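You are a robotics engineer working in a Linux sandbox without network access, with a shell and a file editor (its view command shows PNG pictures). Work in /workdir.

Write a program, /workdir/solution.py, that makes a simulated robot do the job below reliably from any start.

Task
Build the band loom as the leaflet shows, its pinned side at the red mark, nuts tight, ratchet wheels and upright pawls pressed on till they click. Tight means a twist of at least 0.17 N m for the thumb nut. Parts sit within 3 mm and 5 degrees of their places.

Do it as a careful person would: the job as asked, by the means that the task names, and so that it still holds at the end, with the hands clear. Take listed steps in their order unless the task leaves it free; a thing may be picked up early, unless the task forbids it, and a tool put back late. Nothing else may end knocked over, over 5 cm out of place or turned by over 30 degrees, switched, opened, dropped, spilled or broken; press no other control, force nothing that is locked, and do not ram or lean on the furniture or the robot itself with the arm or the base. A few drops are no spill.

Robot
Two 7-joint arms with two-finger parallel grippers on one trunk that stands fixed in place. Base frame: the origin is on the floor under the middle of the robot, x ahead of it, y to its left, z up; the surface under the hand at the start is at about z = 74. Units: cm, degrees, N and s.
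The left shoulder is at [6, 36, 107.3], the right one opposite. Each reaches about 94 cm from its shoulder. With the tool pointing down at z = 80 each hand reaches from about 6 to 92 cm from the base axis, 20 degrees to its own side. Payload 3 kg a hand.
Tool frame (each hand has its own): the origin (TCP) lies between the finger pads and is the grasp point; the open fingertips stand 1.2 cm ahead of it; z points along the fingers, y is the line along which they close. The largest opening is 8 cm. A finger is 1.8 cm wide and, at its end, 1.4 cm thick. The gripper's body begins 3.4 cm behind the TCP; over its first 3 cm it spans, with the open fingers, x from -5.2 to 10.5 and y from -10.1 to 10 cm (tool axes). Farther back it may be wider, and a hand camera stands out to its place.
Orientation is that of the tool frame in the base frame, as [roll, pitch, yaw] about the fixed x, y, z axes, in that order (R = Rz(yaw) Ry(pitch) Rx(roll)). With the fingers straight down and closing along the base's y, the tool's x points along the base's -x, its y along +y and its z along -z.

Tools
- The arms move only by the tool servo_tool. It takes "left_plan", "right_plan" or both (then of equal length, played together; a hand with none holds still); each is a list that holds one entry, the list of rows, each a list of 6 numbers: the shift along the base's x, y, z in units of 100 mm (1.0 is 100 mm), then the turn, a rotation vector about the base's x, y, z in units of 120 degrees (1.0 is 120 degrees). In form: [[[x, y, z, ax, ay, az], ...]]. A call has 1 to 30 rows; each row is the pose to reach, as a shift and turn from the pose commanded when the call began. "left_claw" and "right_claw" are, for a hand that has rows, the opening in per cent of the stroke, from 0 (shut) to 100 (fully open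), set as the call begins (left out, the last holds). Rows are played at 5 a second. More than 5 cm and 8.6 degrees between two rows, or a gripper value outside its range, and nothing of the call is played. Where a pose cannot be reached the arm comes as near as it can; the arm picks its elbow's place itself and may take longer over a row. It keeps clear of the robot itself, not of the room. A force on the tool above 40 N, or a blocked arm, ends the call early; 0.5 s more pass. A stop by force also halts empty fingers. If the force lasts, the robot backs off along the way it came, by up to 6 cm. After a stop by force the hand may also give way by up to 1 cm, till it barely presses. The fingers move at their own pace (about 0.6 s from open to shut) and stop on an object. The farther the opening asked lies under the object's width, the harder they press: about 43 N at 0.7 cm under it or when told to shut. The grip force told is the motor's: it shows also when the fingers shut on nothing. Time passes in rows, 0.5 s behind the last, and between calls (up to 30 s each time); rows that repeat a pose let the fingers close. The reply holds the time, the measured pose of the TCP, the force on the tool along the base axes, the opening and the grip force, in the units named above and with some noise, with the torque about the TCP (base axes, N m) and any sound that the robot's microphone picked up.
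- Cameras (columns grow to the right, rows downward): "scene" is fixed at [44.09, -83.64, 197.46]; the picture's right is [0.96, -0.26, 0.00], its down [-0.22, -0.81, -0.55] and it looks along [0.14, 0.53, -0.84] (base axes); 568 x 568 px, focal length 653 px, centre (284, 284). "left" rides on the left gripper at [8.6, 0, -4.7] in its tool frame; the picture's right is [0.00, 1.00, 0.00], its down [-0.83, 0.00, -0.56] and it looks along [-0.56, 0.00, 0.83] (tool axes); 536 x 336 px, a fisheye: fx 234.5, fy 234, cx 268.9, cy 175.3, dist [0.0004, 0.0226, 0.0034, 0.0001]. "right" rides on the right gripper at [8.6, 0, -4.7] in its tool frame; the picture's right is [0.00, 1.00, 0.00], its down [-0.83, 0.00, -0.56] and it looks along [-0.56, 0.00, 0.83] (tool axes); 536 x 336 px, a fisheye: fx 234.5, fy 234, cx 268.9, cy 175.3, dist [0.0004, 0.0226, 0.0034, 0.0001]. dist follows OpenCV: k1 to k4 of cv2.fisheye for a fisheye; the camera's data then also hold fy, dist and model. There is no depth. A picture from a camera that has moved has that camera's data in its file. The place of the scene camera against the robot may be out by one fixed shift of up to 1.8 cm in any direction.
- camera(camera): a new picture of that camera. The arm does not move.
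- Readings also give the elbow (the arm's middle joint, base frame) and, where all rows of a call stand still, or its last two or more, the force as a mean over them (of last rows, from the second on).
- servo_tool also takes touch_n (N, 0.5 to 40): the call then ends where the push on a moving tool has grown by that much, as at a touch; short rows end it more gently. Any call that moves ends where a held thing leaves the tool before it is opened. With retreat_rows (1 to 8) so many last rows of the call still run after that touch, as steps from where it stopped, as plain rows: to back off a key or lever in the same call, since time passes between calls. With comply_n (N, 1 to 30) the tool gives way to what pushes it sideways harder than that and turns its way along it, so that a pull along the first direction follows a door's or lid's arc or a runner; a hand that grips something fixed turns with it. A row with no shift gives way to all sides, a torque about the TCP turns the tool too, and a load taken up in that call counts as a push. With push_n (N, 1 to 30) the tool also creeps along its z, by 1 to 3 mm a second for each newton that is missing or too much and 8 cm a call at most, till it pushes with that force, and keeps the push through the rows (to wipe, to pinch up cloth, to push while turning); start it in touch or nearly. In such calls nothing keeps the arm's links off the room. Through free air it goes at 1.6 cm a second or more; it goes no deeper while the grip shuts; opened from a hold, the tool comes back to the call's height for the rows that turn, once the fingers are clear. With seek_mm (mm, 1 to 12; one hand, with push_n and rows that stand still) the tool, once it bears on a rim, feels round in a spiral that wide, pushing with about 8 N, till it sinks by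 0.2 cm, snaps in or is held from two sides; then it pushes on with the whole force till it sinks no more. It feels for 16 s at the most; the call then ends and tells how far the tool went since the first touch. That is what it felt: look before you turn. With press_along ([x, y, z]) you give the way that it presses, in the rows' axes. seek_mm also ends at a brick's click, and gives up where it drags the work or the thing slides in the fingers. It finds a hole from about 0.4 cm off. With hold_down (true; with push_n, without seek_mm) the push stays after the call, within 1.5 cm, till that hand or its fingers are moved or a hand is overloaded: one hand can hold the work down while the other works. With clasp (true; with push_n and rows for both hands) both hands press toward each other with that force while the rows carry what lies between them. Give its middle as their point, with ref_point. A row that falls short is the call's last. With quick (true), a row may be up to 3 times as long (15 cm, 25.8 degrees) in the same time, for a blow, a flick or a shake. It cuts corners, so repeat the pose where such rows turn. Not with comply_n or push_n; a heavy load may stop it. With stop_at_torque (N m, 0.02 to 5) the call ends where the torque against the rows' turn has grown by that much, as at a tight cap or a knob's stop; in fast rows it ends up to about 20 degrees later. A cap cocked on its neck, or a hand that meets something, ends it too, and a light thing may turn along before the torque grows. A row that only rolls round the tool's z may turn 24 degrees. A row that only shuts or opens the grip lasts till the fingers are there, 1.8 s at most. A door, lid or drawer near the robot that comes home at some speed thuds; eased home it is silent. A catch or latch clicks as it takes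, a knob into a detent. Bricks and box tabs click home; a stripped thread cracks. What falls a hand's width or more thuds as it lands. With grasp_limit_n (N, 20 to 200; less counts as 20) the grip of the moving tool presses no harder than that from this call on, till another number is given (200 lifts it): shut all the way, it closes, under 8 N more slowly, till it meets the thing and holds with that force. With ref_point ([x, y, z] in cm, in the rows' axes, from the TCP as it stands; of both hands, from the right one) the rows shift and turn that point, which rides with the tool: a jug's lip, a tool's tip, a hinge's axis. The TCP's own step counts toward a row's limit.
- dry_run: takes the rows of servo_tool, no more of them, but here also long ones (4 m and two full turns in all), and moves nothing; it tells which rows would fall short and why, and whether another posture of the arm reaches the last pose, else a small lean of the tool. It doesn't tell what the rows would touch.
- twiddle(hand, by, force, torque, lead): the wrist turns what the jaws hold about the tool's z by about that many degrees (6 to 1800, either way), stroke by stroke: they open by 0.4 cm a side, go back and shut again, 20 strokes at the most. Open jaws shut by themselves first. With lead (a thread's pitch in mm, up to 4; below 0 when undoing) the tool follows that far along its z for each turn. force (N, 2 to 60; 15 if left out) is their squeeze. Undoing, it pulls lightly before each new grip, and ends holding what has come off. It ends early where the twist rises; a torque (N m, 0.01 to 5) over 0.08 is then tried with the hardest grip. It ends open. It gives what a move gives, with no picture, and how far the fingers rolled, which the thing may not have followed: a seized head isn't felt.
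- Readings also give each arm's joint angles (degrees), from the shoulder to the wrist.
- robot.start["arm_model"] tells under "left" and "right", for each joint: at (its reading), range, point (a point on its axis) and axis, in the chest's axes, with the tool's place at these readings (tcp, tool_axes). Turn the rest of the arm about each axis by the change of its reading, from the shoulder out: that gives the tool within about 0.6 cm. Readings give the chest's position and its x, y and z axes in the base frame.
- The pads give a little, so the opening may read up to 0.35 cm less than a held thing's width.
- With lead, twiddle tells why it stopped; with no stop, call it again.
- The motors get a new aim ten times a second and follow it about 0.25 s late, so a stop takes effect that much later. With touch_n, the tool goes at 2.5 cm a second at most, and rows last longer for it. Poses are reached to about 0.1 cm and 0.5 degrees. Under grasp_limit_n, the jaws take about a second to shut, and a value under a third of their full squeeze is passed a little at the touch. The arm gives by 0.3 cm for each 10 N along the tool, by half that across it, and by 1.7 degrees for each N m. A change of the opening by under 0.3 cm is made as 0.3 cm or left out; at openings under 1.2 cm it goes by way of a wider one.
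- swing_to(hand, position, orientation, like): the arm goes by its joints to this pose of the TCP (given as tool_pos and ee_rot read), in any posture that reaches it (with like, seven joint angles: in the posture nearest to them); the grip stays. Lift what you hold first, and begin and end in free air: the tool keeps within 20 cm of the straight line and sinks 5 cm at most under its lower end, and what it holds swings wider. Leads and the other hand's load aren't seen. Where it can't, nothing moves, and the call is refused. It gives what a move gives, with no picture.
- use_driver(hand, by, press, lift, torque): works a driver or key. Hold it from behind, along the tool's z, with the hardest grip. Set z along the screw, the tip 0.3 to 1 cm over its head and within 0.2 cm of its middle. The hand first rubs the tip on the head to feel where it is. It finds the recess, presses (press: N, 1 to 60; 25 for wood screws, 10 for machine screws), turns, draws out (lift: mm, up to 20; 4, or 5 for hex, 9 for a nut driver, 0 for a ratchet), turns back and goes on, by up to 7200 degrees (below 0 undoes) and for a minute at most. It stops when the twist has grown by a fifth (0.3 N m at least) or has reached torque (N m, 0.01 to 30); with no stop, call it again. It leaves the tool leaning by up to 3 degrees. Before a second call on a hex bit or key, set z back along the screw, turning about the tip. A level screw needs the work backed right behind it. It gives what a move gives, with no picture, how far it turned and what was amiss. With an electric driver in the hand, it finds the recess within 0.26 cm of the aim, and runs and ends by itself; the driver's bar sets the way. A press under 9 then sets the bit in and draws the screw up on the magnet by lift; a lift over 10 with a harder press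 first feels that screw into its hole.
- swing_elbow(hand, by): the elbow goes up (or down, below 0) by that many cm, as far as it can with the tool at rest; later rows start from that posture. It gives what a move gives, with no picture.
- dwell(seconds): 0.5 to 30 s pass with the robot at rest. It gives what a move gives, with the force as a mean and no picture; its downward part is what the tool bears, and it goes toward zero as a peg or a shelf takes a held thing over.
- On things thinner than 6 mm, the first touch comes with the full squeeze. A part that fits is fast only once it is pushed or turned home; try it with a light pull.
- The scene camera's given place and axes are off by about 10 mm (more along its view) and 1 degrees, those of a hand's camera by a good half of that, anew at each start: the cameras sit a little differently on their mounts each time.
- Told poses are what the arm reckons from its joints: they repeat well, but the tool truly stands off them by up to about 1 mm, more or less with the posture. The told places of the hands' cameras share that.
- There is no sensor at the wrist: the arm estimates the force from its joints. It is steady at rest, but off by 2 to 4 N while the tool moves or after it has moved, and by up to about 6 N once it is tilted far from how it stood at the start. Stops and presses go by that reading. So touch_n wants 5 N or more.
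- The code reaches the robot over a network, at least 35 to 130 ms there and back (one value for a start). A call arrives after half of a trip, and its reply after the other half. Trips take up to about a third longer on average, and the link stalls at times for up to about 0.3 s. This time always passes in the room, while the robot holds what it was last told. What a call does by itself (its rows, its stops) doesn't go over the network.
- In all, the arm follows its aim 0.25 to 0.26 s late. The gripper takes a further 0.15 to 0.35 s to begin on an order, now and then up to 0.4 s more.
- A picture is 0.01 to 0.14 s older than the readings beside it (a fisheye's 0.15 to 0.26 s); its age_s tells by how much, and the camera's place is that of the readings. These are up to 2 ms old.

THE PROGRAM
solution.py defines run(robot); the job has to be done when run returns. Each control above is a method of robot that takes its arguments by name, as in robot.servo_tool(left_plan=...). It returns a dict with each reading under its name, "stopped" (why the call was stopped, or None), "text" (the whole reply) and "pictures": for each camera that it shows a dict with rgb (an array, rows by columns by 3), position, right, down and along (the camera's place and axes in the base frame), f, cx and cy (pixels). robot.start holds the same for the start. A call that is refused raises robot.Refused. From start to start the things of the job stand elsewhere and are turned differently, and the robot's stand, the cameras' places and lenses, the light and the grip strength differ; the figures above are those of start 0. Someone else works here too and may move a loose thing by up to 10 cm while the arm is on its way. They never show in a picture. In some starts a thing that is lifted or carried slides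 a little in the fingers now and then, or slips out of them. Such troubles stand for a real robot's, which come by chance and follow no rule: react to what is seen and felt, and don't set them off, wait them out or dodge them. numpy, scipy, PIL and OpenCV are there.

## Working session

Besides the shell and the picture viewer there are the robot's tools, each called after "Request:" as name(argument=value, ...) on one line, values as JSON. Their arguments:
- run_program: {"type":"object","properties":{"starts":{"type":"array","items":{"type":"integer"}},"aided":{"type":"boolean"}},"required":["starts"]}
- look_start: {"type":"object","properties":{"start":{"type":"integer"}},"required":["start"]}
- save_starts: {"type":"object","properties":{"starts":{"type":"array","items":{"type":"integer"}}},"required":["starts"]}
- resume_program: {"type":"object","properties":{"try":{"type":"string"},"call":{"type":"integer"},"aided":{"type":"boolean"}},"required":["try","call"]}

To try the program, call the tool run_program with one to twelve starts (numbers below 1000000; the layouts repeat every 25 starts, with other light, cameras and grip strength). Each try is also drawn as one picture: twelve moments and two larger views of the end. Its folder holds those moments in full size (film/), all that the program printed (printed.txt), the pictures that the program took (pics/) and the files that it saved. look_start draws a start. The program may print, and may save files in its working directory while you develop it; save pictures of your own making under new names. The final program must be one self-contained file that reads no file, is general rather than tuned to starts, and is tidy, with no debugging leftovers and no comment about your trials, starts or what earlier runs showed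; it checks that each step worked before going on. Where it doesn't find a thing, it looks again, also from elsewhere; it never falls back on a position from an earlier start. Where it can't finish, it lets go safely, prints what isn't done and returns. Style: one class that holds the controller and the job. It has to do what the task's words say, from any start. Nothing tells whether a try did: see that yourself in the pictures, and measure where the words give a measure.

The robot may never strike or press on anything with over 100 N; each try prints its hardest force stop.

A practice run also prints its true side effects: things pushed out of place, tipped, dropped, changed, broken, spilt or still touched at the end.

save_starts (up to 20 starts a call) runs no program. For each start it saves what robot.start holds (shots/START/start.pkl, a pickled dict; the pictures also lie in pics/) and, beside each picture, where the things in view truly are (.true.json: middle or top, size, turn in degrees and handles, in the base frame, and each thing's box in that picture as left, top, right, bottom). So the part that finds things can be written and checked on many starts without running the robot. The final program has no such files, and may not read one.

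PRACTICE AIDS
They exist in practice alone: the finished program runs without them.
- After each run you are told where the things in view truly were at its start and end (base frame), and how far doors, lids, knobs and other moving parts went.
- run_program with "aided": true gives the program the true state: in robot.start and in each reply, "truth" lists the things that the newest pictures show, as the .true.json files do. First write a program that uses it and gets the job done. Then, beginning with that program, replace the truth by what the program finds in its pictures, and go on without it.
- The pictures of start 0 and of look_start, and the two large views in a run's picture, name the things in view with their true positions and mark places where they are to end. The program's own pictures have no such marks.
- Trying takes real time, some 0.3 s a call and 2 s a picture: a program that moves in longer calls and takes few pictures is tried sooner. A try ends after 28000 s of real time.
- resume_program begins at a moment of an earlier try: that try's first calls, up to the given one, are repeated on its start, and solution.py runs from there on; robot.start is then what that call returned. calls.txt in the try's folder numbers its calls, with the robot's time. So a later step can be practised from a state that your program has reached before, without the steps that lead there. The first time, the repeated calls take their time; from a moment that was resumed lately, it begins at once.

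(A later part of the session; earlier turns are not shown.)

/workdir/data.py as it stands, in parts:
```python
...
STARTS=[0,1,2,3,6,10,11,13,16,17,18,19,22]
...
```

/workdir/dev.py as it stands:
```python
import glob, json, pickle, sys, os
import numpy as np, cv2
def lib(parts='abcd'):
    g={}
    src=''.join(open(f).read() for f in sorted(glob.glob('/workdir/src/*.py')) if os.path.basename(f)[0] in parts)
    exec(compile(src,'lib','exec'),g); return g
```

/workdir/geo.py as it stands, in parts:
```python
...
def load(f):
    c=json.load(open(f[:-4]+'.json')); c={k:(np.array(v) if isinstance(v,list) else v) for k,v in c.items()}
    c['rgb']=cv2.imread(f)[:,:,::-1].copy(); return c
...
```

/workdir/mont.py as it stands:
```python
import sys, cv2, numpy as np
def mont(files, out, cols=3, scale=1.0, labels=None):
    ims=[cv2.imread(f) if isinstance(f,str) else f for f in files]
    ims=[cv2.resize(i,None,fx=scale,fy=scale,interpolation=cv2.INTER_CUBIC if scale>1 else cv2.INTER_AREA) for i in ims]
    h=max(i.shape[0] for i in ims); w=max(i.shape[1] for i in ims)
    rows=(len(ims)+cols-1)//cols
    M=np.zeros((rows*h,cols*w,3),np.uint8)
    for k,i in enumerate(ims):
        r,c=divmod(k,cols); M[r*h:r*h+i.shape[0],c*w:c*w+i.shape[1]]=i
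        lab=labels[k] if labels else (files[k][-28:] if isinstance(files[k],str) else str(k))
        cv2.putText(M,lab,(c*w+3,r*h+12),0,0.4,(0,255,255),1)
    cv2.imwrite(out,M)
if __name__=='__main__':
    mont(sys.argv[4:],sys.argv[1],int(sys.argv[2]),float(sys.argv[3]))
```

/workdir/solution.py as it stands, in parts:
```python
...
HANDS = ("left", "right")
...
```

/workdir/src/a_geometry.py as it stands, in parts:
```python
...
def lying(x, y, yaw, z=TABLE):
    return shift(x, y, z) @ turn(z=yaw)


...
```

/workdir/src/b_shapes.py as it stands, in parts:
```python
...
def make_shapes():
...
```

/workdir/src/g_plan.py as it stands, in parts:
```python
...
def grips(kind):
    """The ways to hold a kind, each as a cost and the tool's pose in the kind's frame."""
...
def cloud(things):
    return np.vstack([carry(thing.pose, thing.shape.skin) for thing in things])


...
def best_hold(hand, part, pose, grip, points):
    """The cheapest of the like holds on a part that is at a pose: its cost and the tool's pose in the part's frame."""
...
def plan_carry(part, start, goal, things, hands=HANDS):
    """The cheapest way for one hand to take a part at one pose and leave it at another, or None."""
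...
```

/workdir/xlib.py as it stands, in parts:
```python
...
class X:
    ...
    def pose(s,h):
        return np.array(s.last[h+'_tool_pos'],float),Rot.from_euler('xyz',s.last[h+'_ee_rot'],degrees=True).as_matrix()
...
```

```bash
cd /workdir; ls src; cat > t14.py <<'E'
from data import *
S=make_shapes()
SC=pickle.load(open('scenes.pkl','rb'))
def desc(p):
    if p is None: return 'NONE'
    z=p.take[:3,2]
    return '%s c%.1f'%(p.hand[0].upper(),p.cost)
for s in [int(a) for a in sys.argv[1:]] or STARTS:
    sc=SC[s]; things=[Record(kind=k,shape=S[k],pose=p) for k,p in sc['things']]
    base=things[0]; t0=time.time()
    base.pose=lying(sc['edge']+7.3,base.pose[1,3],-90)
    for i,r in enumerate([t for t in things if t.kind=='rail']): r.pose=lying(sc['edge']+18,sc['hull'][:,0,1].max()-4-5*i,0)
    placed=[]; txt=''
    for kind,seat in SEATS:
        goal=base.pose@seat
        opts=[(plan_carry(t,t.pose,goal,things),t) for t in things if t.kind==kind and not any(t is q for q in placed)]
        p,t=min(opts,key=lambda o:o[0].cost if o[0] else 99)
        txt+=' | %s %s'%(kind[:4],desc(p))
        if p is None:
            pts=cloud([q for q in things if q is not t])
            can=lambda pose:''.join(h[0] for h in HANDS if any(best_hold(h,t,pose,g,pts)[1] is not None for _,g in grips(kind)))
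            txt+='(src %s dst %s)'%(can(t.pose),can(goal))
        t.pose=goal; placed.append(t)
    print(s,'xb %.0f yb %.0f'%tuple(base.pose[:2,3]),'%.0fs'%(time.time()-t0),txt,flush=True)
E
timeout 560 python3 t14.py 0 3 18 10 22 1
```

```text
a_geometry.py
b_shapes.py
c_camera.py
d_fit.py
e_find.py
f_arms.py
g_plan.py
0 xb 60 yb -10 36s  | pinn L c0.7 | plai L c0.7 | boar NONE(src  dst lr) | boar NONE(src  dst lr) | hedd L c1.2 | roll NONE(src r dst ) | roll NONE(src r dst ) | warp R c2.4 | clot R c1.9 | rail L c2.0 | rail L c1.9 | nut R c1.2 | nut R c1.3 | nut R c1.2 | nut R c2.2 | whee R c3.1 | whee R c3.3 | pawl L c0.8 | pawl L c0.9
3 xb 65 yb -16 32s  | pinn L c1.9 | plai L c3.6 | boar NONE(src  dst r) | boar NONE(src  dst lr) | hedd L c2.0 | roll NONE(src r dst ) | roll NONE(src r dst ) | warp R c2.3 | clot R c1.8 | rail L c2.8 | rail L c2.0 | nut R c1.2 | nut R c1.3 | nut R c1.3 | nut R c2.3 | whee NONE(src  dst lr) | whee NONE(src r dst lr) | pawl L c0.8 | pawl L c1.1
18 xb 60 yb 6 36s  | pinn L c0.7 | plai L c0.7 | boar NONE(src  dst lr) | boar NONE(src  dst lr) | hedd L c2.0 | roll NONE(src r dst ) | roll NONE(src r dst ) | warp R c2.9 | clot R c2.0 | rail L c2.0 | rail L c1.9 | nut L c1.2 | nut R c1.2 | nut R c1.2 | nut R c1.3 | whee R c1.3 | whee R c3.4 | pawl L c0.9 | pawl L c1.0
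10 xb 65 yb -10 35s  | pinn L c0.7 | plai NONE(src l dst lr) | boar NONE(src  dst r) | boar NONE(src  dst lr) | hedd L c1.2 | roll NONE(src r dst ) | roll NONE(src r dst ) | warp R c2.4 | clot R c1.9 | rail L c2.0 | rail L c2.0 | nut R c1.2 | nut R c1.3 | nut R c1.2 | nut R c2.3 | whee R c2.7 | whee NONE(src r dst lr) | pawl L c0.8 | pawl L c0.9
22 xb 60 yb -15 33s  | pinn L c0.7 | plai L c1.2 | boar NONE(src  dst r) | boar NONE(src  dst lr) | hedd L c1.2 | roll NONE(src r dst ) | roll NONE(src r dst ) | warp R c2.4 | clot R c1.9 | rail L c2.0 | rail L c2.0 | nut R c1.2 | nut R c1.2 | nut R c1.2 | nut R c1.3 | whee R c1.9 | whee R c1.9 | pawl L c1.0 | pawl L c1.0
1 xb 60 yb -1 36s  | pinn L c0.7 | plai L c2.2 | boar NONE(src  dst lr) | boar NONE(src  dst lr) | hedd L c1.2 | roll NONE(src r dst ) | roll NONE(src r dst ) | warp R c5.7 | clot R c1.9 | rail L c1.9 | rail L c1.9 | nut R c1.4 | nut R c1.2 | nut R c1.2 | nut R c1.2 | whee NONE(src r dst lr) | whee NONE(src  dst lr) | pawl L c1.0 | pawl NONE(src l dst lr)
```

```bash
cd /workdir && ls && wc -l src/*.py && cat src/a_geometry.py src/b_shapes.py
```

```text
ba.py
data.py
dev.py
e1.py
e2.py
e3.py
e4.py
e5.py
geo.py
he0.pkl
ik.py
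mont.py
mount0.pkl
old
ortho.py
pics
rect.py
runs
scenes.pkl
shots
solution.py
src
start0
t1.py
t10.py
t11.py
t12.py
t13.py
t14.py
t2.py
t3.py
t4.py
t5.py
t6.py
t7.py
t8.py
t9.py
tab.py
v
xlib.py
   86 src/a_geometry.py
  243 src/b_shapes.py
   52 src/c_camera.py
  150 src/d_fit.py
  114 src/e_find.py
   48 src/f_arms.py
  140 src/g_plan.py
  833 total
"""Builds the band loom of the leaflet with a two-armed robot.

Lengths are cm, forces N, angles degrees. A pose is a 4 x 4 matrix. The loom's frame lies on the
table under the middle of the base: u runs along it, v across it away from the red mark, w up.
"""
from functools import lru_cache
from types import SimpleNamespace as Record

import cv2
import numpy as np
from scipy.spatial import cKDTree
from scipy.spatial.transform import Rotation

HANDS = ("left", "right")
OTHER = {"left": "right", "right": "left"}
TABLE = 74.0
UP = np.array([0.0, 0.0, 1.0])


# ---------------------------------------------------------------- poses

def shift(x=0.0, y=0.0, z=0.0):
    pose = np.eye(4)
    pose[:3, 3] = x, y, z
    return pose


def turn(x=0.0, y=0.0, z=0.0):
    """The pose of a rotation vector."""
    pose = np.eye(4)
    pose[:3, :3] = cv2.Rodrigues(np.radians([float(x), float(y), float(z)]))[0]
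    return pose


def nudge(step):
    """The pose of a shift and a rotation vector, given as six numbers."""
    return shift(*step[:3]) @ turn(*step[3:6])


def inverse(pose):
    back = np.eye(4)
    back[:3, :3] = pose[:3, :3].T
    back[:3, 3] = -pose[:3, :3].T @ pose[:3, 3]
    return back


def carry(pose, points):
    return np.asarray(points, float) @ pose[:3, :3].T + pose[:3, 3]


def gap(start, end):
    """The shift and the rotation vector, in the outer axes, that lead from one pose to another."""
    spin = Rotation.from_matrix(end[:3, :3] @ start[:3, :3].T).as_rotvec(degrees=True)
    return np.concatenate([end[:3, 3] - start[:3, 3], spin])


def moved(pose, step):
    """The pose after a shift and a turn about its own origin, both in the outer axes."""
    out = pose.copy()
    out[:3, 3] += step[:3]
    if len(step) > 3:
        out[:3, :3] = turn(*step[3:])[:3, :3] @ pose[:3, :3]
    return out


def heading(pose):
    return np.degrees(np.arctan2(pose[1, 0], pose[0, 0]))


def wrap(angle, period=360.0):
    return (angle + period / 2) % period - period / 2


def unit(vectors):
    vectors = np.asarray(vectors, float)
    return vectors / np.maximum(np.linalg.norm(vectors, axis=-1, keepdims=True), 1e-9)


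def lying(x, y, yaw, z=TABLE):
    return shift(x, y, z) @ turn(z=yaw)


def pointing_down(point, yaw=0.0, lean=0.0):
    """A tool pose. At yaw 0 its camera is on the robot's side; a lean tips the fingers away from the camera."""
    return shift(*point) @ turn(z=yaw) @ turn(y=180 - lean)


# ---------------------------------------------------------------- shapes

def block(u, v, w, stuff, axis=-1):
    """A box or, with an axis, the cylinder that fills it. A single number is a half width."""
    spans = [(-s, s) if np.isscalar(s) else sorted(s) for s in (u, v, w)]
    return np.array([s[0] for s in spans]), np.array([s[1] for s in spans]), axis, stuff


def around(middle, half):
    return middle - half, middle + half


def between(end, cuts):
    """The stretches of -end .. end that lie between the cuts."""
    marks = [-end] + [m for cut in sorted(cuts) for m in cut] + [end]
    return list(zip(marks[::2], marks[1::2]))


def depth_in(shape, points):
    """How far points lie outside each solid of a shape (below 0: inside); points by solids."""
    off = points[:, None, :] - shape.middle
    out = np.abs(off) - shape.half
    for k in np.flatnonzero(shape.axis >= 0):
        a, b = (shape.axis[k] + 1) % 3, (shape.axis[k] + 2) % 3
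        out[:, k, a] = np.hypot(off[:, k, a], off[:, k, b]) - shape.half[k, a]
        out[:, k, b] = -9.0
    return np.linalg.norm(np.maximum(out, 0), axis=2) + np.minimum(out.max(axis=2), 0)


def ray_hits(shape, start, way, grow=0.0):
    """Where rays enter each solid of a shape, in lengths of their way (inf: a miss); rays by solids."""
    way = np.where(np.abs(way) < 1e-9, 1e-9, way)
    half = shape.half + grow
    near = np.empty((len(way), len(half)))
    far = np.empty_like(near)
    for a in range(3):
        centre = (shape.middle[:, a] - start[..., a, None]) / way[:, a, None]
        width = half[:, a] / np.abs(way[:, a, None])
        near = centre - width if a == 0 else np.maximum(near, centre - width)
        far = centre + width if a == 0 else np.minimum(far, centre + width)
    for k in np.flatnonzero(shape.axis >= 0):
        ab = [(shape.axis[k] + 1) % 3, (shape.axis[k] + 2) % 3]
        flat, off = way[:, ab], shape.middle[k, ab] - start[..., ab]
        square = (flat ** 2).sum(1)
        centre = (flat * off).sum(1) / square
        room = half[k, ab[0]] ** 2 - (off ** 2).sum(-1) + centre ** 2 * square
        width = np.sqrt(np.maximum(room, 0) / square)
        near[:, k] = np.where(room > 0, np.maximum(near[:, k], centre - width), np.inf)
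        far[:, k] = np.minimum(far[:, k], centre + width)
    return np.where((near < far) & (far > 0), near, np.inf)


def steps(low, high, pitch):
    count = max(1, int(round((high - low) / pitch)))
    return low + (np.arange(count) + 0.5) * (high - low) / count


def rim(middle, radius, axis, side, pitch, sign=1, arc=(0, 360)):
    """Edge samples round a circle: point, tangent and the outward normals of the two faces that meet there."""
    a, b, c = np.eye(3)[[(axis + 1) % 3, (axis + 2) % 3, axis]]
    angle = steps(*np.radians(arc), min(pitch / radius, 0.5))[:, None]
    out = np.cos(angle) * a + np.sin(angle) * b
    return np.stack([middle + radius * out, np.cross(c, out), sign * out, np.tile(side * c, (len(out), 1))], 1)


def line(start, end, first, second, pitch):
    """Edge samples along a straight edge, in the form that rim gives."""
    start, end = np.array(start, float), np.array(end, float)
    share = steps(0, 1, pitch / np.linalg.norm(end - start))[:, None]
    rest = [np.tile(unit(v), (len(share), 1)) for v in (end - start, first, second)]
    return np.stack([start + share * (end - start)] + rest, 1)


def skin(shape):
    """Points spread over the faces of a shape's solids, for collision checks."""
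    found = []
    for middle, half, axis in zip(shape.middle, shape.half, shape.axis):
        marks = [np.linspace(-1, 1, int(2 * h / 0.9) + 2 + 2 * (axis not in (-1, a))) for a, h in enumerate(half)]
        points = np.stack(np.meshgrid(*marks), -1).reshape(-1, 3)
        points = points[np.abs(points).max(1) == 1]
        if axis >= 0:
            flat = points * (np.arange(3) != axis)
            points += flat * (np.abs(flat).max(1) / np.maximum(np.linalg.norm(flat, axis=1), 1e-9) - 1)[:, None]
        found.append(middle + points * half)
    return np.concatenate(found)


def make_shape(solids, extra=(), pitch=0.2, plain=()):
    """Joins solids to a shape and samples its edges. Solids listed in plain only fill space."""
    low, high, axis, stuff = (np.array(column) for column in zip(*solids))
    shape = Record(middle=(low + high) / 2, half=(high - low) / 2, axis=axis, stuff=stuff, pitch=pitch,
                   low=low.min(0), high=high.max(0))
    shape.round = [k for k in np.flatnonzero(axis >= 0) if k not in plain]
    edges = list(extra)
    for k in set(range(len(solids))) - set(plain):
        if axis[k] >= 0:
            found = [rim(shape.middle[k] + side * shape.half[k] * np.eye(3)[axis[k]],
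                         shape.half[k, (axis[k] + 1) % 3], axis[k], side, pitch) for side in (-1, 1)]
        else:
            found = []
            for a in range(3):
                along, b, c = np.eye(3)[[a, (a + 1) % 3, (a + 2) % 3]]
                for first, second in ((b, c), (b, -c), (-b, c), (-b, -c)):
                    corner = shape.middle[k] + shape.half[k] * (first + second)
                    found.append(line(corner - shape.half[k] * along, corner + shape.half[k] * along,
                                      first, second, pitch))
        found = np.concatenate(found)
        covered = sum(depth_in(shape, found[:, 0] + 0.004 * (i * found[:, 2] + j * found[:, 3])).min(1) < 0
                      for i, j in ((1, 1), (1, -1), (-1, 1)))
        edges.append(found[covered == 0])
    shape.edges = np.concatenate(edges) if edges else np.zeros((0, 4, 3))
    shape.skin = skin(shape)
    return shape


SLAB, ROW, STUD_U, STUD_TOP = 2.0, 4.75, 15.0, 13.0
PANEL_TOP = SLAB + 8.5
RAIL_TOP = PANEL_TOP + 1.2
BOARD_U, BEAM_U, ROLLER_U, PIN_U = 12.2, 9.8, 4.8, 6.8
BEAM_W, ROLLER_W, PIN_W = PANEL_TOP - 0.8, PANEL_TOP - 0.6, PANEL_TOP - 3.8
STUDS = [(u, v) for v in (ROW, -ROW) for u in (-STUD_U, STUD_U)]


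def base_shape():
    rows, holes = [around(v, 0.8) for v in (-ROW, ROW)], [around(u, 2.05) for u in (-8, 8)]
    solids = [block(16.5, v, (0.2, SLAB), "brown") for v in between(7, rows)]
    solids += [block(u, v, (0.2, SLAB), "brown") for u in between(16.5, holes) for v in rows]
    solids += [block(5, (-7.03, -6.02), (0.2, SLAB + 0.03), "red")]
    for u, v in STUDS:
        solids += [block(around(u, 0.28), around(v, 0.28), (SLAB, STUD_TOP - 1.3), "dull", 2),
                   block(around(u, 0.26), around(v, 0.26), (STUD_TOP - 1.3, STUD_TOP), "steel", 2)]
    return make_shape(solids, pitch=0.3)


def panel_shape(pinned):
    grooves = [around(-BOARD_U, 0.45), around(0, 0.35), around(BOARD_U, 0.45)]
    notches = {around(s * u, half): depth for s in (-1, 1) for u, half, depth in ((BEAM_U, 0.65, 1.4), (ROLLER_U, 0.5, 1.05))}
    solids = [block(u, 0.75, (0, 8.5), "pale") for u in between(13.5, grooves + list(notches))]
    solids += [block(u, (-0.75, 0.25), (0, 8.5), "pale") for u in grooves]
    solids += [block(u, 0.75, (0, 8.5 - depth), "pale") for u, depth in notches.items()]
    solids += [block(around(u, 2), 0.75, (-1.4, 0), "pale") for u in (-8, 8)]
    if pinned:
        solids += [block(around(u, 0.2), (-1.85, -0.75), around(PIN_W - SLAB, 0.2), "brass", 1) for u in (-PIN_U, PIN_U)]
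    return make_shape(solids)


def heddle_shape():
    solids = [block(0.3, 4.45, (0, 8.3), "teal"), block(0.3, 3.85, (8.3, 14.1), "teal"),
              block(0.3, 2.2, (14.1, 14.9), "teal"), block(0.3, 0.8, (14.9, 15.5), "teal")]
    extra = []
    for u in (-0.3, 0.3):
        for side in (-1, 1):
            extra += [line((u, side * 3.85, 8.5), (u, side * 3.85, 13.8), (u, 0, 0), (0, side, 0), 0.2),
                      line((u, side * 3.5, 14.35), (u, side * 1.0, 15.4), (u, 0, 0), (0, side * 0.42, 1), 0.2)]
    return make_shape(solids, extra, plain=(1, 2, 3))


def beam_shape(radius, bands):
    solids = [block(radius, v, radius, stuff, 1) for v, stuff in bands]
    solids += [block(radius - 0.1, 3.9, radius - 0.1, "pale", 1), block(0.6, 5.5, 0.6, "pale", 1),
               block(0.3, (-7.0, -5.5), 0.3, "steel", 1)]
    return make_shape(solids)


def rail_shape():
    holes = [rim(np.array([u, 0, w]), 0.38, 2, side, 0.15, -1) for u in (-STUD_U, STUD_U) for w, side in ((0, -1), (1.2, 1))]
    return make_shape([block(16.2, 0.75, (0, 1.2), "brown")], holes)


def nut_shape():
    holes = [rim(np.array([0, 0, w]), 0.33, 2, side, 0.12, -1) for w, side in ((0, -1), (1.2, 1))]
    return make_shape([block(1.2, 1.2, (0, 1.2), "brass", 2)], holes, 0.12)


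def wheel_shape():
    return make_shape([block(2.3, 2.3, (0, 0.8), "black", 2), block(1.1, 1.1, (0.8, 2.3), "black", 2)], pitch=0.15)


def pawl_shape():
    wide, narrow, length = 0.9, 0.45, 3.2
    slope = np.degrees(np.arcsin((wide - narrow) / length))
    solids = [block(around(length * s, wide + (narrow - wide) * s), wide + (narrow - wide) * s, (0, 1.2), "red", 2)
              for s in np.linspace(0, 1, 8)]
    extra = []
    for w, side in ((0, -1), (1.2, 1)):
        extra += [rim(np.array([0, 0, w]), wide, 2, side, 0.12, arc=(90 - slope, 270 + slope)),
                  rim(np.array([length, 0, w]), narrow, 2, side, 0.12, arc=(slope - 90, 90 - slope)),
                  rim(np.array([0, 0, w]), 0.25, 2, side, 0.12, -1)]
        for s in (-1, 1):
            out = np.array([np.sin(np.radians(slope)), s * np.cos(np.radians(slope)), 0])
            extra.append(line((0, 0, w) + wide * out, (length, 0, w) + narrow * out, out, (0, 0, side), 0.12))
    shape = make_shape(solids, extra, 0.12, plain=range(8))
    shape.round = [0, 7]
    return shape


def cradle_shape():
    notches = [around(u, half) for u, half in ((-8.3, 0.73), (-2.3, 0.73), (3.7, 0.56), (8.7, 0.56))]
    solids = [block(10.7, 5.5, (0.2, 0.4), "grey")]
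    for v in (around(-ROW, 0.75), around(ROW, 0.75)):
        solids += [block(10.7, v, (0.4, 2.4), "grey")] + [block(u, v, (2.4, 3.4), "grey") for u in between(10.7, notches)]
    return make_shape(solids, pitch=0.3)


def make_shapes():
    stripes = zip(np.linspace(-3, 3, 8), np.linspace(-3, 3, 8)[1:], "red pale red blue red pale red".split())
    return {"base": base_shape(), "pinned": panel_shape(True), "plain": panel_shape(False),
            "board": make_shape([block(0.36, 4.45, (0, 5), "orange")]), "heddle": heddle_shape(),
            "roller": make_shape([block(0.7, 3.9, 0.7, "orange", 1), block(0.45, 5.5, 0.45, "orange", 1)]),
            "warp": beam_shape(1.9, [((a, b), stuff) for a, b, stuff in stripes]),
            "cloth": beam_shape(1.5, [(3.0, "blue")]), "rail": rail_shape(), "nut": nut_shape(),
            "wheel": wheel_shape(), "pawl": pawl_shape(), "cradle": cradle_shape(),
            "panel rack": make_shape([block(11, 5.5, (0.2, 1.6), "grey")], pitch=0.3),
            "board rack": make_shape([block(6.25, 5.25, (0.2, 2.2), "grey")], pitch=0.3)}


@lru_cache
def hand_shape(width):
    """The gripper in its tool frame, with the fingers this far apart; the first six solids are the fingers."""
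    solids = []
    for side in (-1, 1):
        inner = side * width / 2
        solids += [block(0.9, (inner, inner + side * 1.45), (-0.7, 1.2), "hand"),
                   block(1.0, (inner + side * 0.6, inner + side * 2.2), (-2.0, -0.7), "hand"),
                   block(1.1, (inner + side * 0.6, inner + side * 2.7), (-3.4, -2.0), "hand")]
    solids += [block(2.0, 10.1, (-4.6, -3.4), "hand"), block(2.5, 10.3, (-6.5, -4.6), "hand"),
               block(3.2, 10.3, (-11.5, -6.5), "hand"), block((-5.3, -2.0), 1.7, (-8.4, -4.3), "hand"),
               block((7.2, 11.2), 1.7, (-8.4, -4.4), "hand"), block((2.5, 7.2), 0.8, (-10.0, -6.5), "hand"),
               block(4.6, (-4.6, 9.6), (-17.0, -11.5), "hand"), block(5.5, 5.5, (-27.0, -17.0), "hand", 2)]
    return make_shape(solids, plain=range(len(solids)))


@lru_cache
def finger_shade(width):
    """What hides things from the hand's own camera."""
    solids = [block(2.2, 10.1, (-6.0, -3.2), "hand")]
    for side in (-1, 1):
        inner = side * width / 2
        solids += [block(0.9, (inner, inner + side * 1.45), (-0.8, 1.2), "hand"),
                   block(1.1, (inner + side * 0.4, inner + side * 2.7), (-3.4, -0.7), "hand")]
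    return make_shape(solids, plain=range(len(solids)))
```

```bash
cd /workdir && cat src/c_camera.py src/d_fit.py src/e_find.py
```

```text
# ---------------------------------------------------------------- cameras

def to_pixels(view, local):
    """The pixels of points given in the camera's own axes."""
    if view.dist is None:
        scale = 1 / np.maximum(local[..., 2], 1e-3)
    else:
        across = np.maximum(np.hypot(local[..., 0], local[..., 1]), 1e-9)
        angle = np.arctan2(across, local[..., 2])
        scale = angle * np.polyval(np.append(view.dist[::-1], 1), angle ** 2) / across
    return local[..., :2] * scale[..., None] * view.focus + view.centre


def to_rays(view, pixels):
    """Unit rays, in the camera's own axes, through pixels."""
    flat = (np.asarray(pixels, float) - view.centre) / view.focus
    if view.dist is None:
        return unit(np.concatenate([flat, np.ones(flat.shape[:-1] + (1,))], -1))
    bent = np.maximum(np.linalg.norm(flat, axis=-1, keepdims=True), 1e-9)
    angle = bent
    for _ in range(6):
        angle = bent / np.polyval(np.append(view.dist[::-1], 1), angle ** 2)
    return np.concatenate([flat / bent * np.sin(angle), np.cos(angle)], -1)


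def eye(view):
    """The pose of the camera that took a view."""
    return view.tool @ view.mount.pose


def project(view, points):
    return to_pixels(view, carry(inverse(eye(view)), points))


def on_level(view, pixels, height):
    """Where the rays through pixels meet a level plane."""
    camera = eye(view)
    way = to_rays(view, pixels) @ camera[:3, :3].T
    return camera[:3, 3] + way * ((height - camera[2, 3]) / np.minimum(way[..., 2:], -1e-3))


def sample(image, pixels, border=cv2.BORDER_REPLICATE):
    pixels = pixels.astype(np.float32)
    return cv2.remap(image, pixels[..., 0], pixels[..., 1], cv2.INTER_LINEAR, borderMode=border)


def in_picture(view, pixels, margin=4):
    rows, columns = view.rgb.shape[:2]
    inside = ((pixels > margin) & (pixels < (columns - 1 - margin, rows - 1 - margin))).all(-1)
    return inside if view.dist is None else inside & (np.linalg.norm(pixels - view.centre, axis=-1) < 262 - margin)


# ---------------------------------------------------------------- fitting shapes to pictures

REACH_PX, STEP_PX = 14.0, 0.5
MOUNT_SPREAD = (0.5, 0.5, 0.9, 0.5, 0.5, 0.5)
OFFSETS = np.arange(-REACH_PX, REACH_PX + STEP_PX / 2, STEP_PX)


def outline(shape, camera):
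    """The edge samples of a shape that face a camera at this place in the shape's frame."""
    found = [shape.edges]
    for k in shape.round:
        along = np.eye(3)[shape.axis[k]]
        flat = (camera - shape.middle[k]) * (1 - along)
        radius, distance = shape.half[k] @ (1 - along) / 2, np.linalg.norm(flat)
        if distance > 1.2 * radius:
            for side in (-1, 1):
                out = flat * radius / distance ** 2 + side * np.cross(along, flat / distance) * np.sqrt(1 - (radius / distance) ** 2)
                middle, half = shape.middle[k] + radius * out, shape.half[k] * along
                edge = line(middle - half, middle + half, flat, -flat, shape.pitch)
                edge[:, 2:] += 1e-3 * out
                found.append(edge[depth_in(shape, edge[:, 0] + 0.004 * out).min(1) > 0])
    edges = np.concatenate(found)
    return edges[(((camera - edges[:, :1]) * edges[:, 2:]).sum(2) > 0).any(1)]


def hidden(points, camera, things, own=None, grow=0.12):
    """Which points the things hide from a camera. A thing has a shape and a pose."""
    shut = np.zeros(len(points), bool)
    for thing in things:
        shape, back = thing.shape, inverse(thing.pose)
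        start = carry(back, camera)
        way = carry(back, points) - start
        bounds = Record(middle=(shape.low + shape.high)[None] / 2, half=(shape.high - shape.low)[None] / 2, axis=np.array([-1]))
        near = np.flatnonzero(~shut & (ray_hits(bounds, start, way, grow)[:, 0] < 1))
        if len(near):
            hit = ray_hits(shape, start, way[near], -0.003 if thing is own else grow).min(1)
            shut[near] = (1 - hit) * np.linalg.norm(way[near], axis=1) > (0.05 if thing is own else 4 * grow)
    return shut


def trace(view, things, thing, frame):
    """The visible edge samples of a thing in a view, how sharply the picture changes across each, and how
    they move with a step of the frame or of the camera."""
    shape, pose = thing.shape, thing.pose
    camera = eye(view)
    edges = outline(shape, carry(inverse(pose), camera[:3, 3]))
    to_camera = inverse(camera) @ pose
    pixels = to_pixels(view, carry(to_camera, edges[:, 0]))
    keep = in_picture(view, pixels)
    keep[keep] = ~hidden(carry(pose, edges[keep, 0]), camera[:3, 3], view.shades + things, thing)
    edges, pixels = edges[keep], pixels[keep]
    if len(edges) < 4:
        return None
    local = carry(to_camera, edges[:, 0])
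    slopes = np.stack([to_pixels(view, local + 1e-3 * axis) - pixels for axis in np.eye(3)], 2) / 1e-3
    along = np.einsum("nij,nj->ni", slopes, edges[:, 1] @ to_camera[:3, :3].T)
    span = np.linalg.norm(along, axis=1) * shape.pitch
    along = unit(along)
    normal = along[:, ::-1] * (1, -1)
    outward = np.einsum("nij,nj->ni", slopes, edges[:, 2:].sum(1) @ to_camera[:3, :3].T)
    normal *= np.where((outward * normal).sum(1) < 0, -1, 1)[:, None]
    weight = np.clip(span / 3, 0.05, 1)
    first, second = cKDTree(pixels).query_pairs(5, output_type="ndarray").T
    apart = np.abs(((pixels[first] - pixels[second]) * normal[first]).sum(1))
    crowded = (apart > 0.5) & (apart < 2.6) & (np.abs((normal[first] * normal[second]).sum(1)) > 0.96)
    weight[np.concatenate([first[crowded], second[crowded]])] *= 0.15
    spots = pixels[:, None] + OFFSETS[:, None] * normal[:, None]
    colour = sum(sample(view.image, spots + side * along[:, None]) for side in (-1, 0, 1)) / 3
    change = np.zeros(colour.shape[:2])
    change[:, 1:-1] = np.linalg.norm(colour[:, 2:] - colour[:, :-2], axis=2)
    pull = np.einsum("ni,nij->nj", normal, slopes)
    to_frame = inverse(frame) @ camera
    own = pull @ to_frame[:3, :3].T
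    return Record(pixels=pixels, weight=weight, change=change, view=view,
                  by_thing=np.hstack([own, np.radians(np.cross(carry(to_frame, local), own))]),
                  by_camera=-np.hstack([pull, np.radians(np.cross(local, pull))]))


def nearest_edge(change, expected, window):
    """For each sample the offset of the best edge near the expected one, and how clear that edge is."""
    peak = np.zeros_like(change)
    peak[:, 1:-1] = change[:, 1:-1] * (change[:, 1:-1] >= change[:, :-2]) * (change[:, 1:-1] > change[:, 2:])
    merit = np.sqrt(peak) * np.maximum(0, 1 - ((OFFSETS - expected[:, None]) / window) ** 2)
    rows, best = np.arange(len(change)), np.clip(merit.argmax(1), 2, len(OFFSETS) - 3)
    before, top, after = (change[rows, best + k] for k in (-2, 0, 2))
    fine = np.clip((before - after) / np.minimum(before - 2 * top + after, -1e-6), -1, 1)
    return OFFSETS[best] + fine * STEP_PX, np.clip((top - 2.5) / 8, 0, 1) * (merit.max(1) > 0)


def search(change, weight, slope, spread, tries=1500):
    """The step of the unknowns, within about twice their spread, that lays the samples on the most edges."""
    chosen = np.random.default_rng(0).choice(len(weight), min(len(weight), 300), replace=False, p=weight / weight.sum())
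    change, slope = np.sqrt(change[chosen]).astype(np.float32), slope[chosen] * spread
    chance = np.random.default_rng(1)
    best, rows = np.zeros((1, len(spread))), np.arange(len(chosen))
    reach = np.sqrt((slope ** 2).sum(1).mean())
    for scale in (1.0, 0.4, 0.15):
        blur = np.clip(0.3 * reach * scale, 0.3, 2.0) / STEP_PX
        smooth = cv2.GaussianBlur(change, (2 * int(2 * blur) + 3, 1), blur)
        smooth -= smooth.mean(1, keepdims=True)
        smooth[:, [0, -1]] = 0
        pool = np.vstack([best, best[chance.integers(len(best), size=tries)] + scale * chance.normal(size=(tries, len(spread)))])
        index = np.clip(np.rint((pool @ slope.T + REACH_PX) / STEP_PX).astype(int), 0, len(OFFSETS) - 1)
        merit = smooth[rows, index].mean(1) - 0.004 * (pool ** 2).sum(1)
        best = pool[np.argsort(-merit)[:8]]
    return best[0] * spread


def settle(change, weight, slope, spread, offset, start, windows):
    """Robust least squares for a step of the unknowns. The prior lies at -offset with the given spread."""
    step = start
    for window in windows:
        found, clear = nearest_edge(change, slope @ step, window)
        for _ in range(3):
            miss = found - slope @ step
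            trust = weight * clear / (1 + (miss / (0.25 * window)) ** 2) ** 2 / 0.8 ** 2
            normal = slope.T @ (slope * trust[:, None]) + np.diag(spread ** -2.0)
            step = np.linalg.solve(normal, slope.T @ (trust * found) - offset / spread ** 2)
    return step, (np.abs(found - slope @ step) < 1.0) * clear, np.sqrt(np.diag(np.linalg.inv(normal)))


def fit(views, things, groups, spread, rough=None, mounts=()):
    """Moves each group of things, as one body, till its edges lie on those in the views, and the camera
    mounts with them. Spread tells how far off each group may be, rough how far to search for it first.
    Gives for each group the share of its edges that were found, their number and the doubt that is left."""
    spreads = np.concatenate([spread] * len(groups) + [MOUNT_SPREAD] * len(mounts))
    total = np.zeros(len(spreads))
    for stage, windows in enumerate([(6, 4), (4, 2.5), (2.5, 1.5)][0 if mounts or rough is not None else 1:]):
        traces = [(k, trace(view, things, thing, group[0].pose)) for k, group in enumerate(groups) for thing in group for view in views]
        traces = [(k, t) for k, t in traces if t is not None]
        if not traces:
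            return [Record(share=0.0, support=0.0, doubt=np.array(spread)) for _ in groups]
        change, weight = np.vstack([t.change for _, t in traces]), np.concatenate([t.weight for _, t in traces])
        owner = np.concatenate([np.full(len(t.weight), k) for k, t in traces])
        slope = np.vstack([np.hstack([t.by_thing * (j == k) for j in range(len(groups))]
                                     + [t.by_camera * (t.view.mount is mount) for mount in mounts]) for k, t in traces])
        start = np.zeros(len(spreads))
        if stage == 0 and rough is not None:
            wide = np.concatenate([rough] * len(groups) + [MOUNT_SPREAD] * len(mounts))
            start = search(change, weight, slope, wide)
            total -= start
        step, met, doubt = settle(change, weight, slope, spreads, total, start, windows)
        total += step
        for group, own in zip(groups, step.reshape(-1, 6)):
            put_at(group, group[0].pose @ nudge(own))
        for mount, own in zip(mounts, step.reshape(-1, 6)[len(groups):]):
            mount.pose = mount.pose @ nudge(own)
    return [Record(share=met @ (weight * (owner == k)) / max(weight @ (owner == k), 1e-6), support=met @ (weight * (owner == k)),
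                   doubt=doubt[6 * k:6 * k + 6]) for k in range(len(groups))]

# ---------------------------------------------------------------- finding things by colour

# Means and spreads of log red/green, log blue/green and log brightness, all against the table's colour.
TINTS = {"table": ((0.0, 0.0, -0.1), (0.06, 0.06, 0.35)), "brown": ((0.41, -0.08, -0.15), (0.08, 0.07, 0.3)),
         "red": ((1.25, 0.1, 0.25), (0.3, 0.1, 0.35)), "orange": ((0.6, -0.24, 0.0), (0.09, 0.09, 0.35)),
         "blue": ((-0.45, 0.72, 0.05), (0.17, 0.17, 0.35)), "pale": ((0.29, -0.22, 0.3), (0.06, 0.08, 0.3)),
         "teal": ((-0.5, 0.12, -0.4), (0.2, 0.07, 0.35)), "black": ((0.12, 0.1, -1.1), (0.09, 0.09, 0.3)),
         "grey": ((0.13, 0.1, 0.2), (0.05, 0.05, 0.35)), "brass": ((0.34, -0.78, 0.25), (0.12, 0.18, 0.45))}
CELL = 0.3
# The heights in its own frame at which each kind is looked for, and its main colour.
LOOKS = {"base": ((1.9,), "brown"), "pinned": ((8.2, 4.0), "pale"), "plain": ((8.2, 4.0), "pale"),
         "heddle": ((13.0, 4.0), "teal"), "board": ((4.6, 2.8), "orange"), "warp": ((0.5,), "red"), "cloth": ((0.5,), "blue"),
         "roller": ((0.2,), "orange"), "rail": ((1.0,), "brown"), "wheel": ((0.6,), "black"), "pawl": ((0.9,), "red"),
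         "nut": ((0.9,), "brass"), "panel rack": ((), "grey"), "board rack": ((2.1,), "grey"), "cradle": ((3.2,), "grey")}
# The turn about the upright after which a kind looks the same again.
PERIOD = {"board": 180, "heddle": 180, "roller": 180, "rail": 180, "wheel": 15, "nut": 15}
# What stands in each rack, and where.
RACKED = {"panel rack": [("pinned", lying(0, -3, 0, 1.8)), ("plain", lying(0, 3, 180, 1.8))],
          "board rack": [("heddle", lying(4.8, 0, 0, 0.4)), ("board", lying(-0.05, 0, 0, 0.4)), ("board", lying(-4.7, 0, 0, 0.4))],
          "cradle": [("warp", lying(-8.3, 0, 0, 2.95)), ("cloth", lying(-2.3, 0, 0, 2.95)),
                     ("roller", lying(3.7, 0, 0, 2.95)), ("roller", lying(8.7, 0, 0, 2.95))]}


def level_grid(box, height, cell=CELL):
    x, y = np.meshgrid(np.arange(box[0], box[1], cell), np.arange(box[2], box[3], cell))
    return np.stack([x, y, np.full_like(x, height)], -1)


def table_colour(views):
    colours = []
    for view in views:
        pixels = project(view, level_grid((58, 95, -65, 65), TABLE, 1.0))
        colours.append(sample(view.image, pixels)[in_picture(view, pixels)] + 1)
    colours = np.concatenate(colours)
    green = colours[:, 1] / colours[:, 0]
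    return np.median(colours[(green > np.percentile(green, 50)) & (green < np.percentile(green, 90))], axis=0)


def tints(view):
    """For each named colour, how likely each pixel is to show it."""
    if not hasattr(view, "tints"):
        log = np.log((cv2.GaussianBlur(view.image, (3, 3), 0.7) + 1) / view.mount.table)
        traits = np.stack([log[..., 0] - log[..., 1], log[..., 2] - log[..., 1], log.max(2)], -1)
        odds = {name: (1 + (((traits - mean) / spread) ** 2).sum(2) / 6) ** -4 for name, (mean, spread) in TINTS.items()}
        total = sum(odds.values()) + 0.003
        view.tints = {name: (value / total).astype(np.float32) for name, value in odds.items()}
    return view.tints


def unexplained(view, things):
    """A mask of the pixels that show none of the things."""
    rows, columns = view.rgb.shape[:2]
    pixels = np.stack(np.meshgrid(np.arange(1, columns, 3), np.arange(1, rows, 3)), -1)
    camera = eye(view)
    far = carry(camera, 150 * to_rays(view, pixels.reshape(-1, 2)))
    free = in_picture(view, pixels) & ~hidden(far, camera[:3, 3], view.shades + things).reshape(pixels.shape[:2])
    return cv2.resize(free.astype(np.float32), (columns, rows))


def plan_of(views, masks, grid, stuffs):
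    """For each colour, how well the views agree that it is found at the points of a grid."""
    sums, total = dict.fromkeys(stuffs, 0.0), 0.1
    for view, mask in zip(views, masks):
        pixels = project(view, grid)
        weight = sample(mask, pixels, cv2.BORDER_CONSTANT) * np.minimum(1, 35 / np.linalg.norm(grid - eye(view)[:3, 3], axis=2)) ** 3
        total = total + weight
        for stuff in stuffs:
            sums[stuff] = sums[stuff] + weight * sample(tints(view)[stuff], pixels)
    return {stuff: (value / total).astype(np.float32) for stuff, value in sums.items()}


def stencil(thing, offset, height, patch):
    """For each colour, the weights that a level cut through a thing gives to a patch of the plan."""
    depth = depth_in(thing.shape, carry(inverse(offset), patch.reshape(-1, 3)) * (1, 1, 0) + (0, 0, height))
    inside, stuff = depth.min(1).reshape(patch.shape[:2]) < 0.02, thing.shape.stuff[depth.argmin(1)].reshape(patch.shape[:2])
    away = cv2.distanceTransform((~inside).astype(np.uint8), cv2.DIST_L2, 3) * CELL
    cuts = {s: inside & (stuff == s) for s in TINTS if (inside & (stuff == s)).sum() > 8}
    weights = {s: cut / cut.sum() / len(cuts) for s, cut in cuts.items()}
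    ring = (away > 0.4) & (away < 1.3)
    weights[LOOKS[thing.kind][1]] -= 0.6 * ring / ring.sum()
    return weights


def likeliest(views, others, group, box):
    """The merit and the pose of the place in a box where the colours of a group show best, its first thing
    standing upright at the height it has now. What the other things explain is left out."""
    level = group[0].pose[2, 3]
    offsets = [inverse(group[0].pose) @ thing.pose for thing in group]
    size = max(np.hypot(*carry(offset, thing.shape.skin)[:, :2].T).max() for thing, offset in zip(group, offsets))
    size = np.ceil((size + 1.3) / CELL) * CELL
    patch = level_grid((-size, size + CELL / 2, -size, size + CELL / 2), 0.0)
    masks = [unexplained(view, others) for view in views]
    layers = []
    for thing, offset in zip(group, offsets):
        for height in LOOKS[thing.kind][0]:
            weights = stencil(thing, offset, height, patch)
            grid = level_grid(box, level + offset[2, 3] + height)
            layers.append([(plan, weights[stuff]) for stuff, plan in plan_of(views, masks, grid, weights).items()])
    best = (-1.0, group[0].pose)
    for yaw in np.arange(0, PERIOD.get(group[0].kind, 360), np.clip(45 / size, 2.5, 10)):
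        twist = cv2.getRotationMatrix2D((len(patch) // 2,) * 2, -float(yaw), 1)
        merit = sum(cv2.filter2D(plan, -1, cv2.warpAffine(weights, twist, patch.shape[:2]), borderType=cv2.BORDER_CONSTANT)
                    for layer in layers for plan, weights in layer) / len(layers)
        if merit.max() > best[0]:
            best = (float(merit.max()), lying(*grid.reshape(-1, 3)[merit.argmax(), :2], yaw, level))
    return best


def put_at(group, pose):
    """Moves a group of things as one body, so that the first has this pose."""
    change = pose @ inverse(group[0].pose)
    for thing in group:
        thing.pose = change @ thing.pose
```

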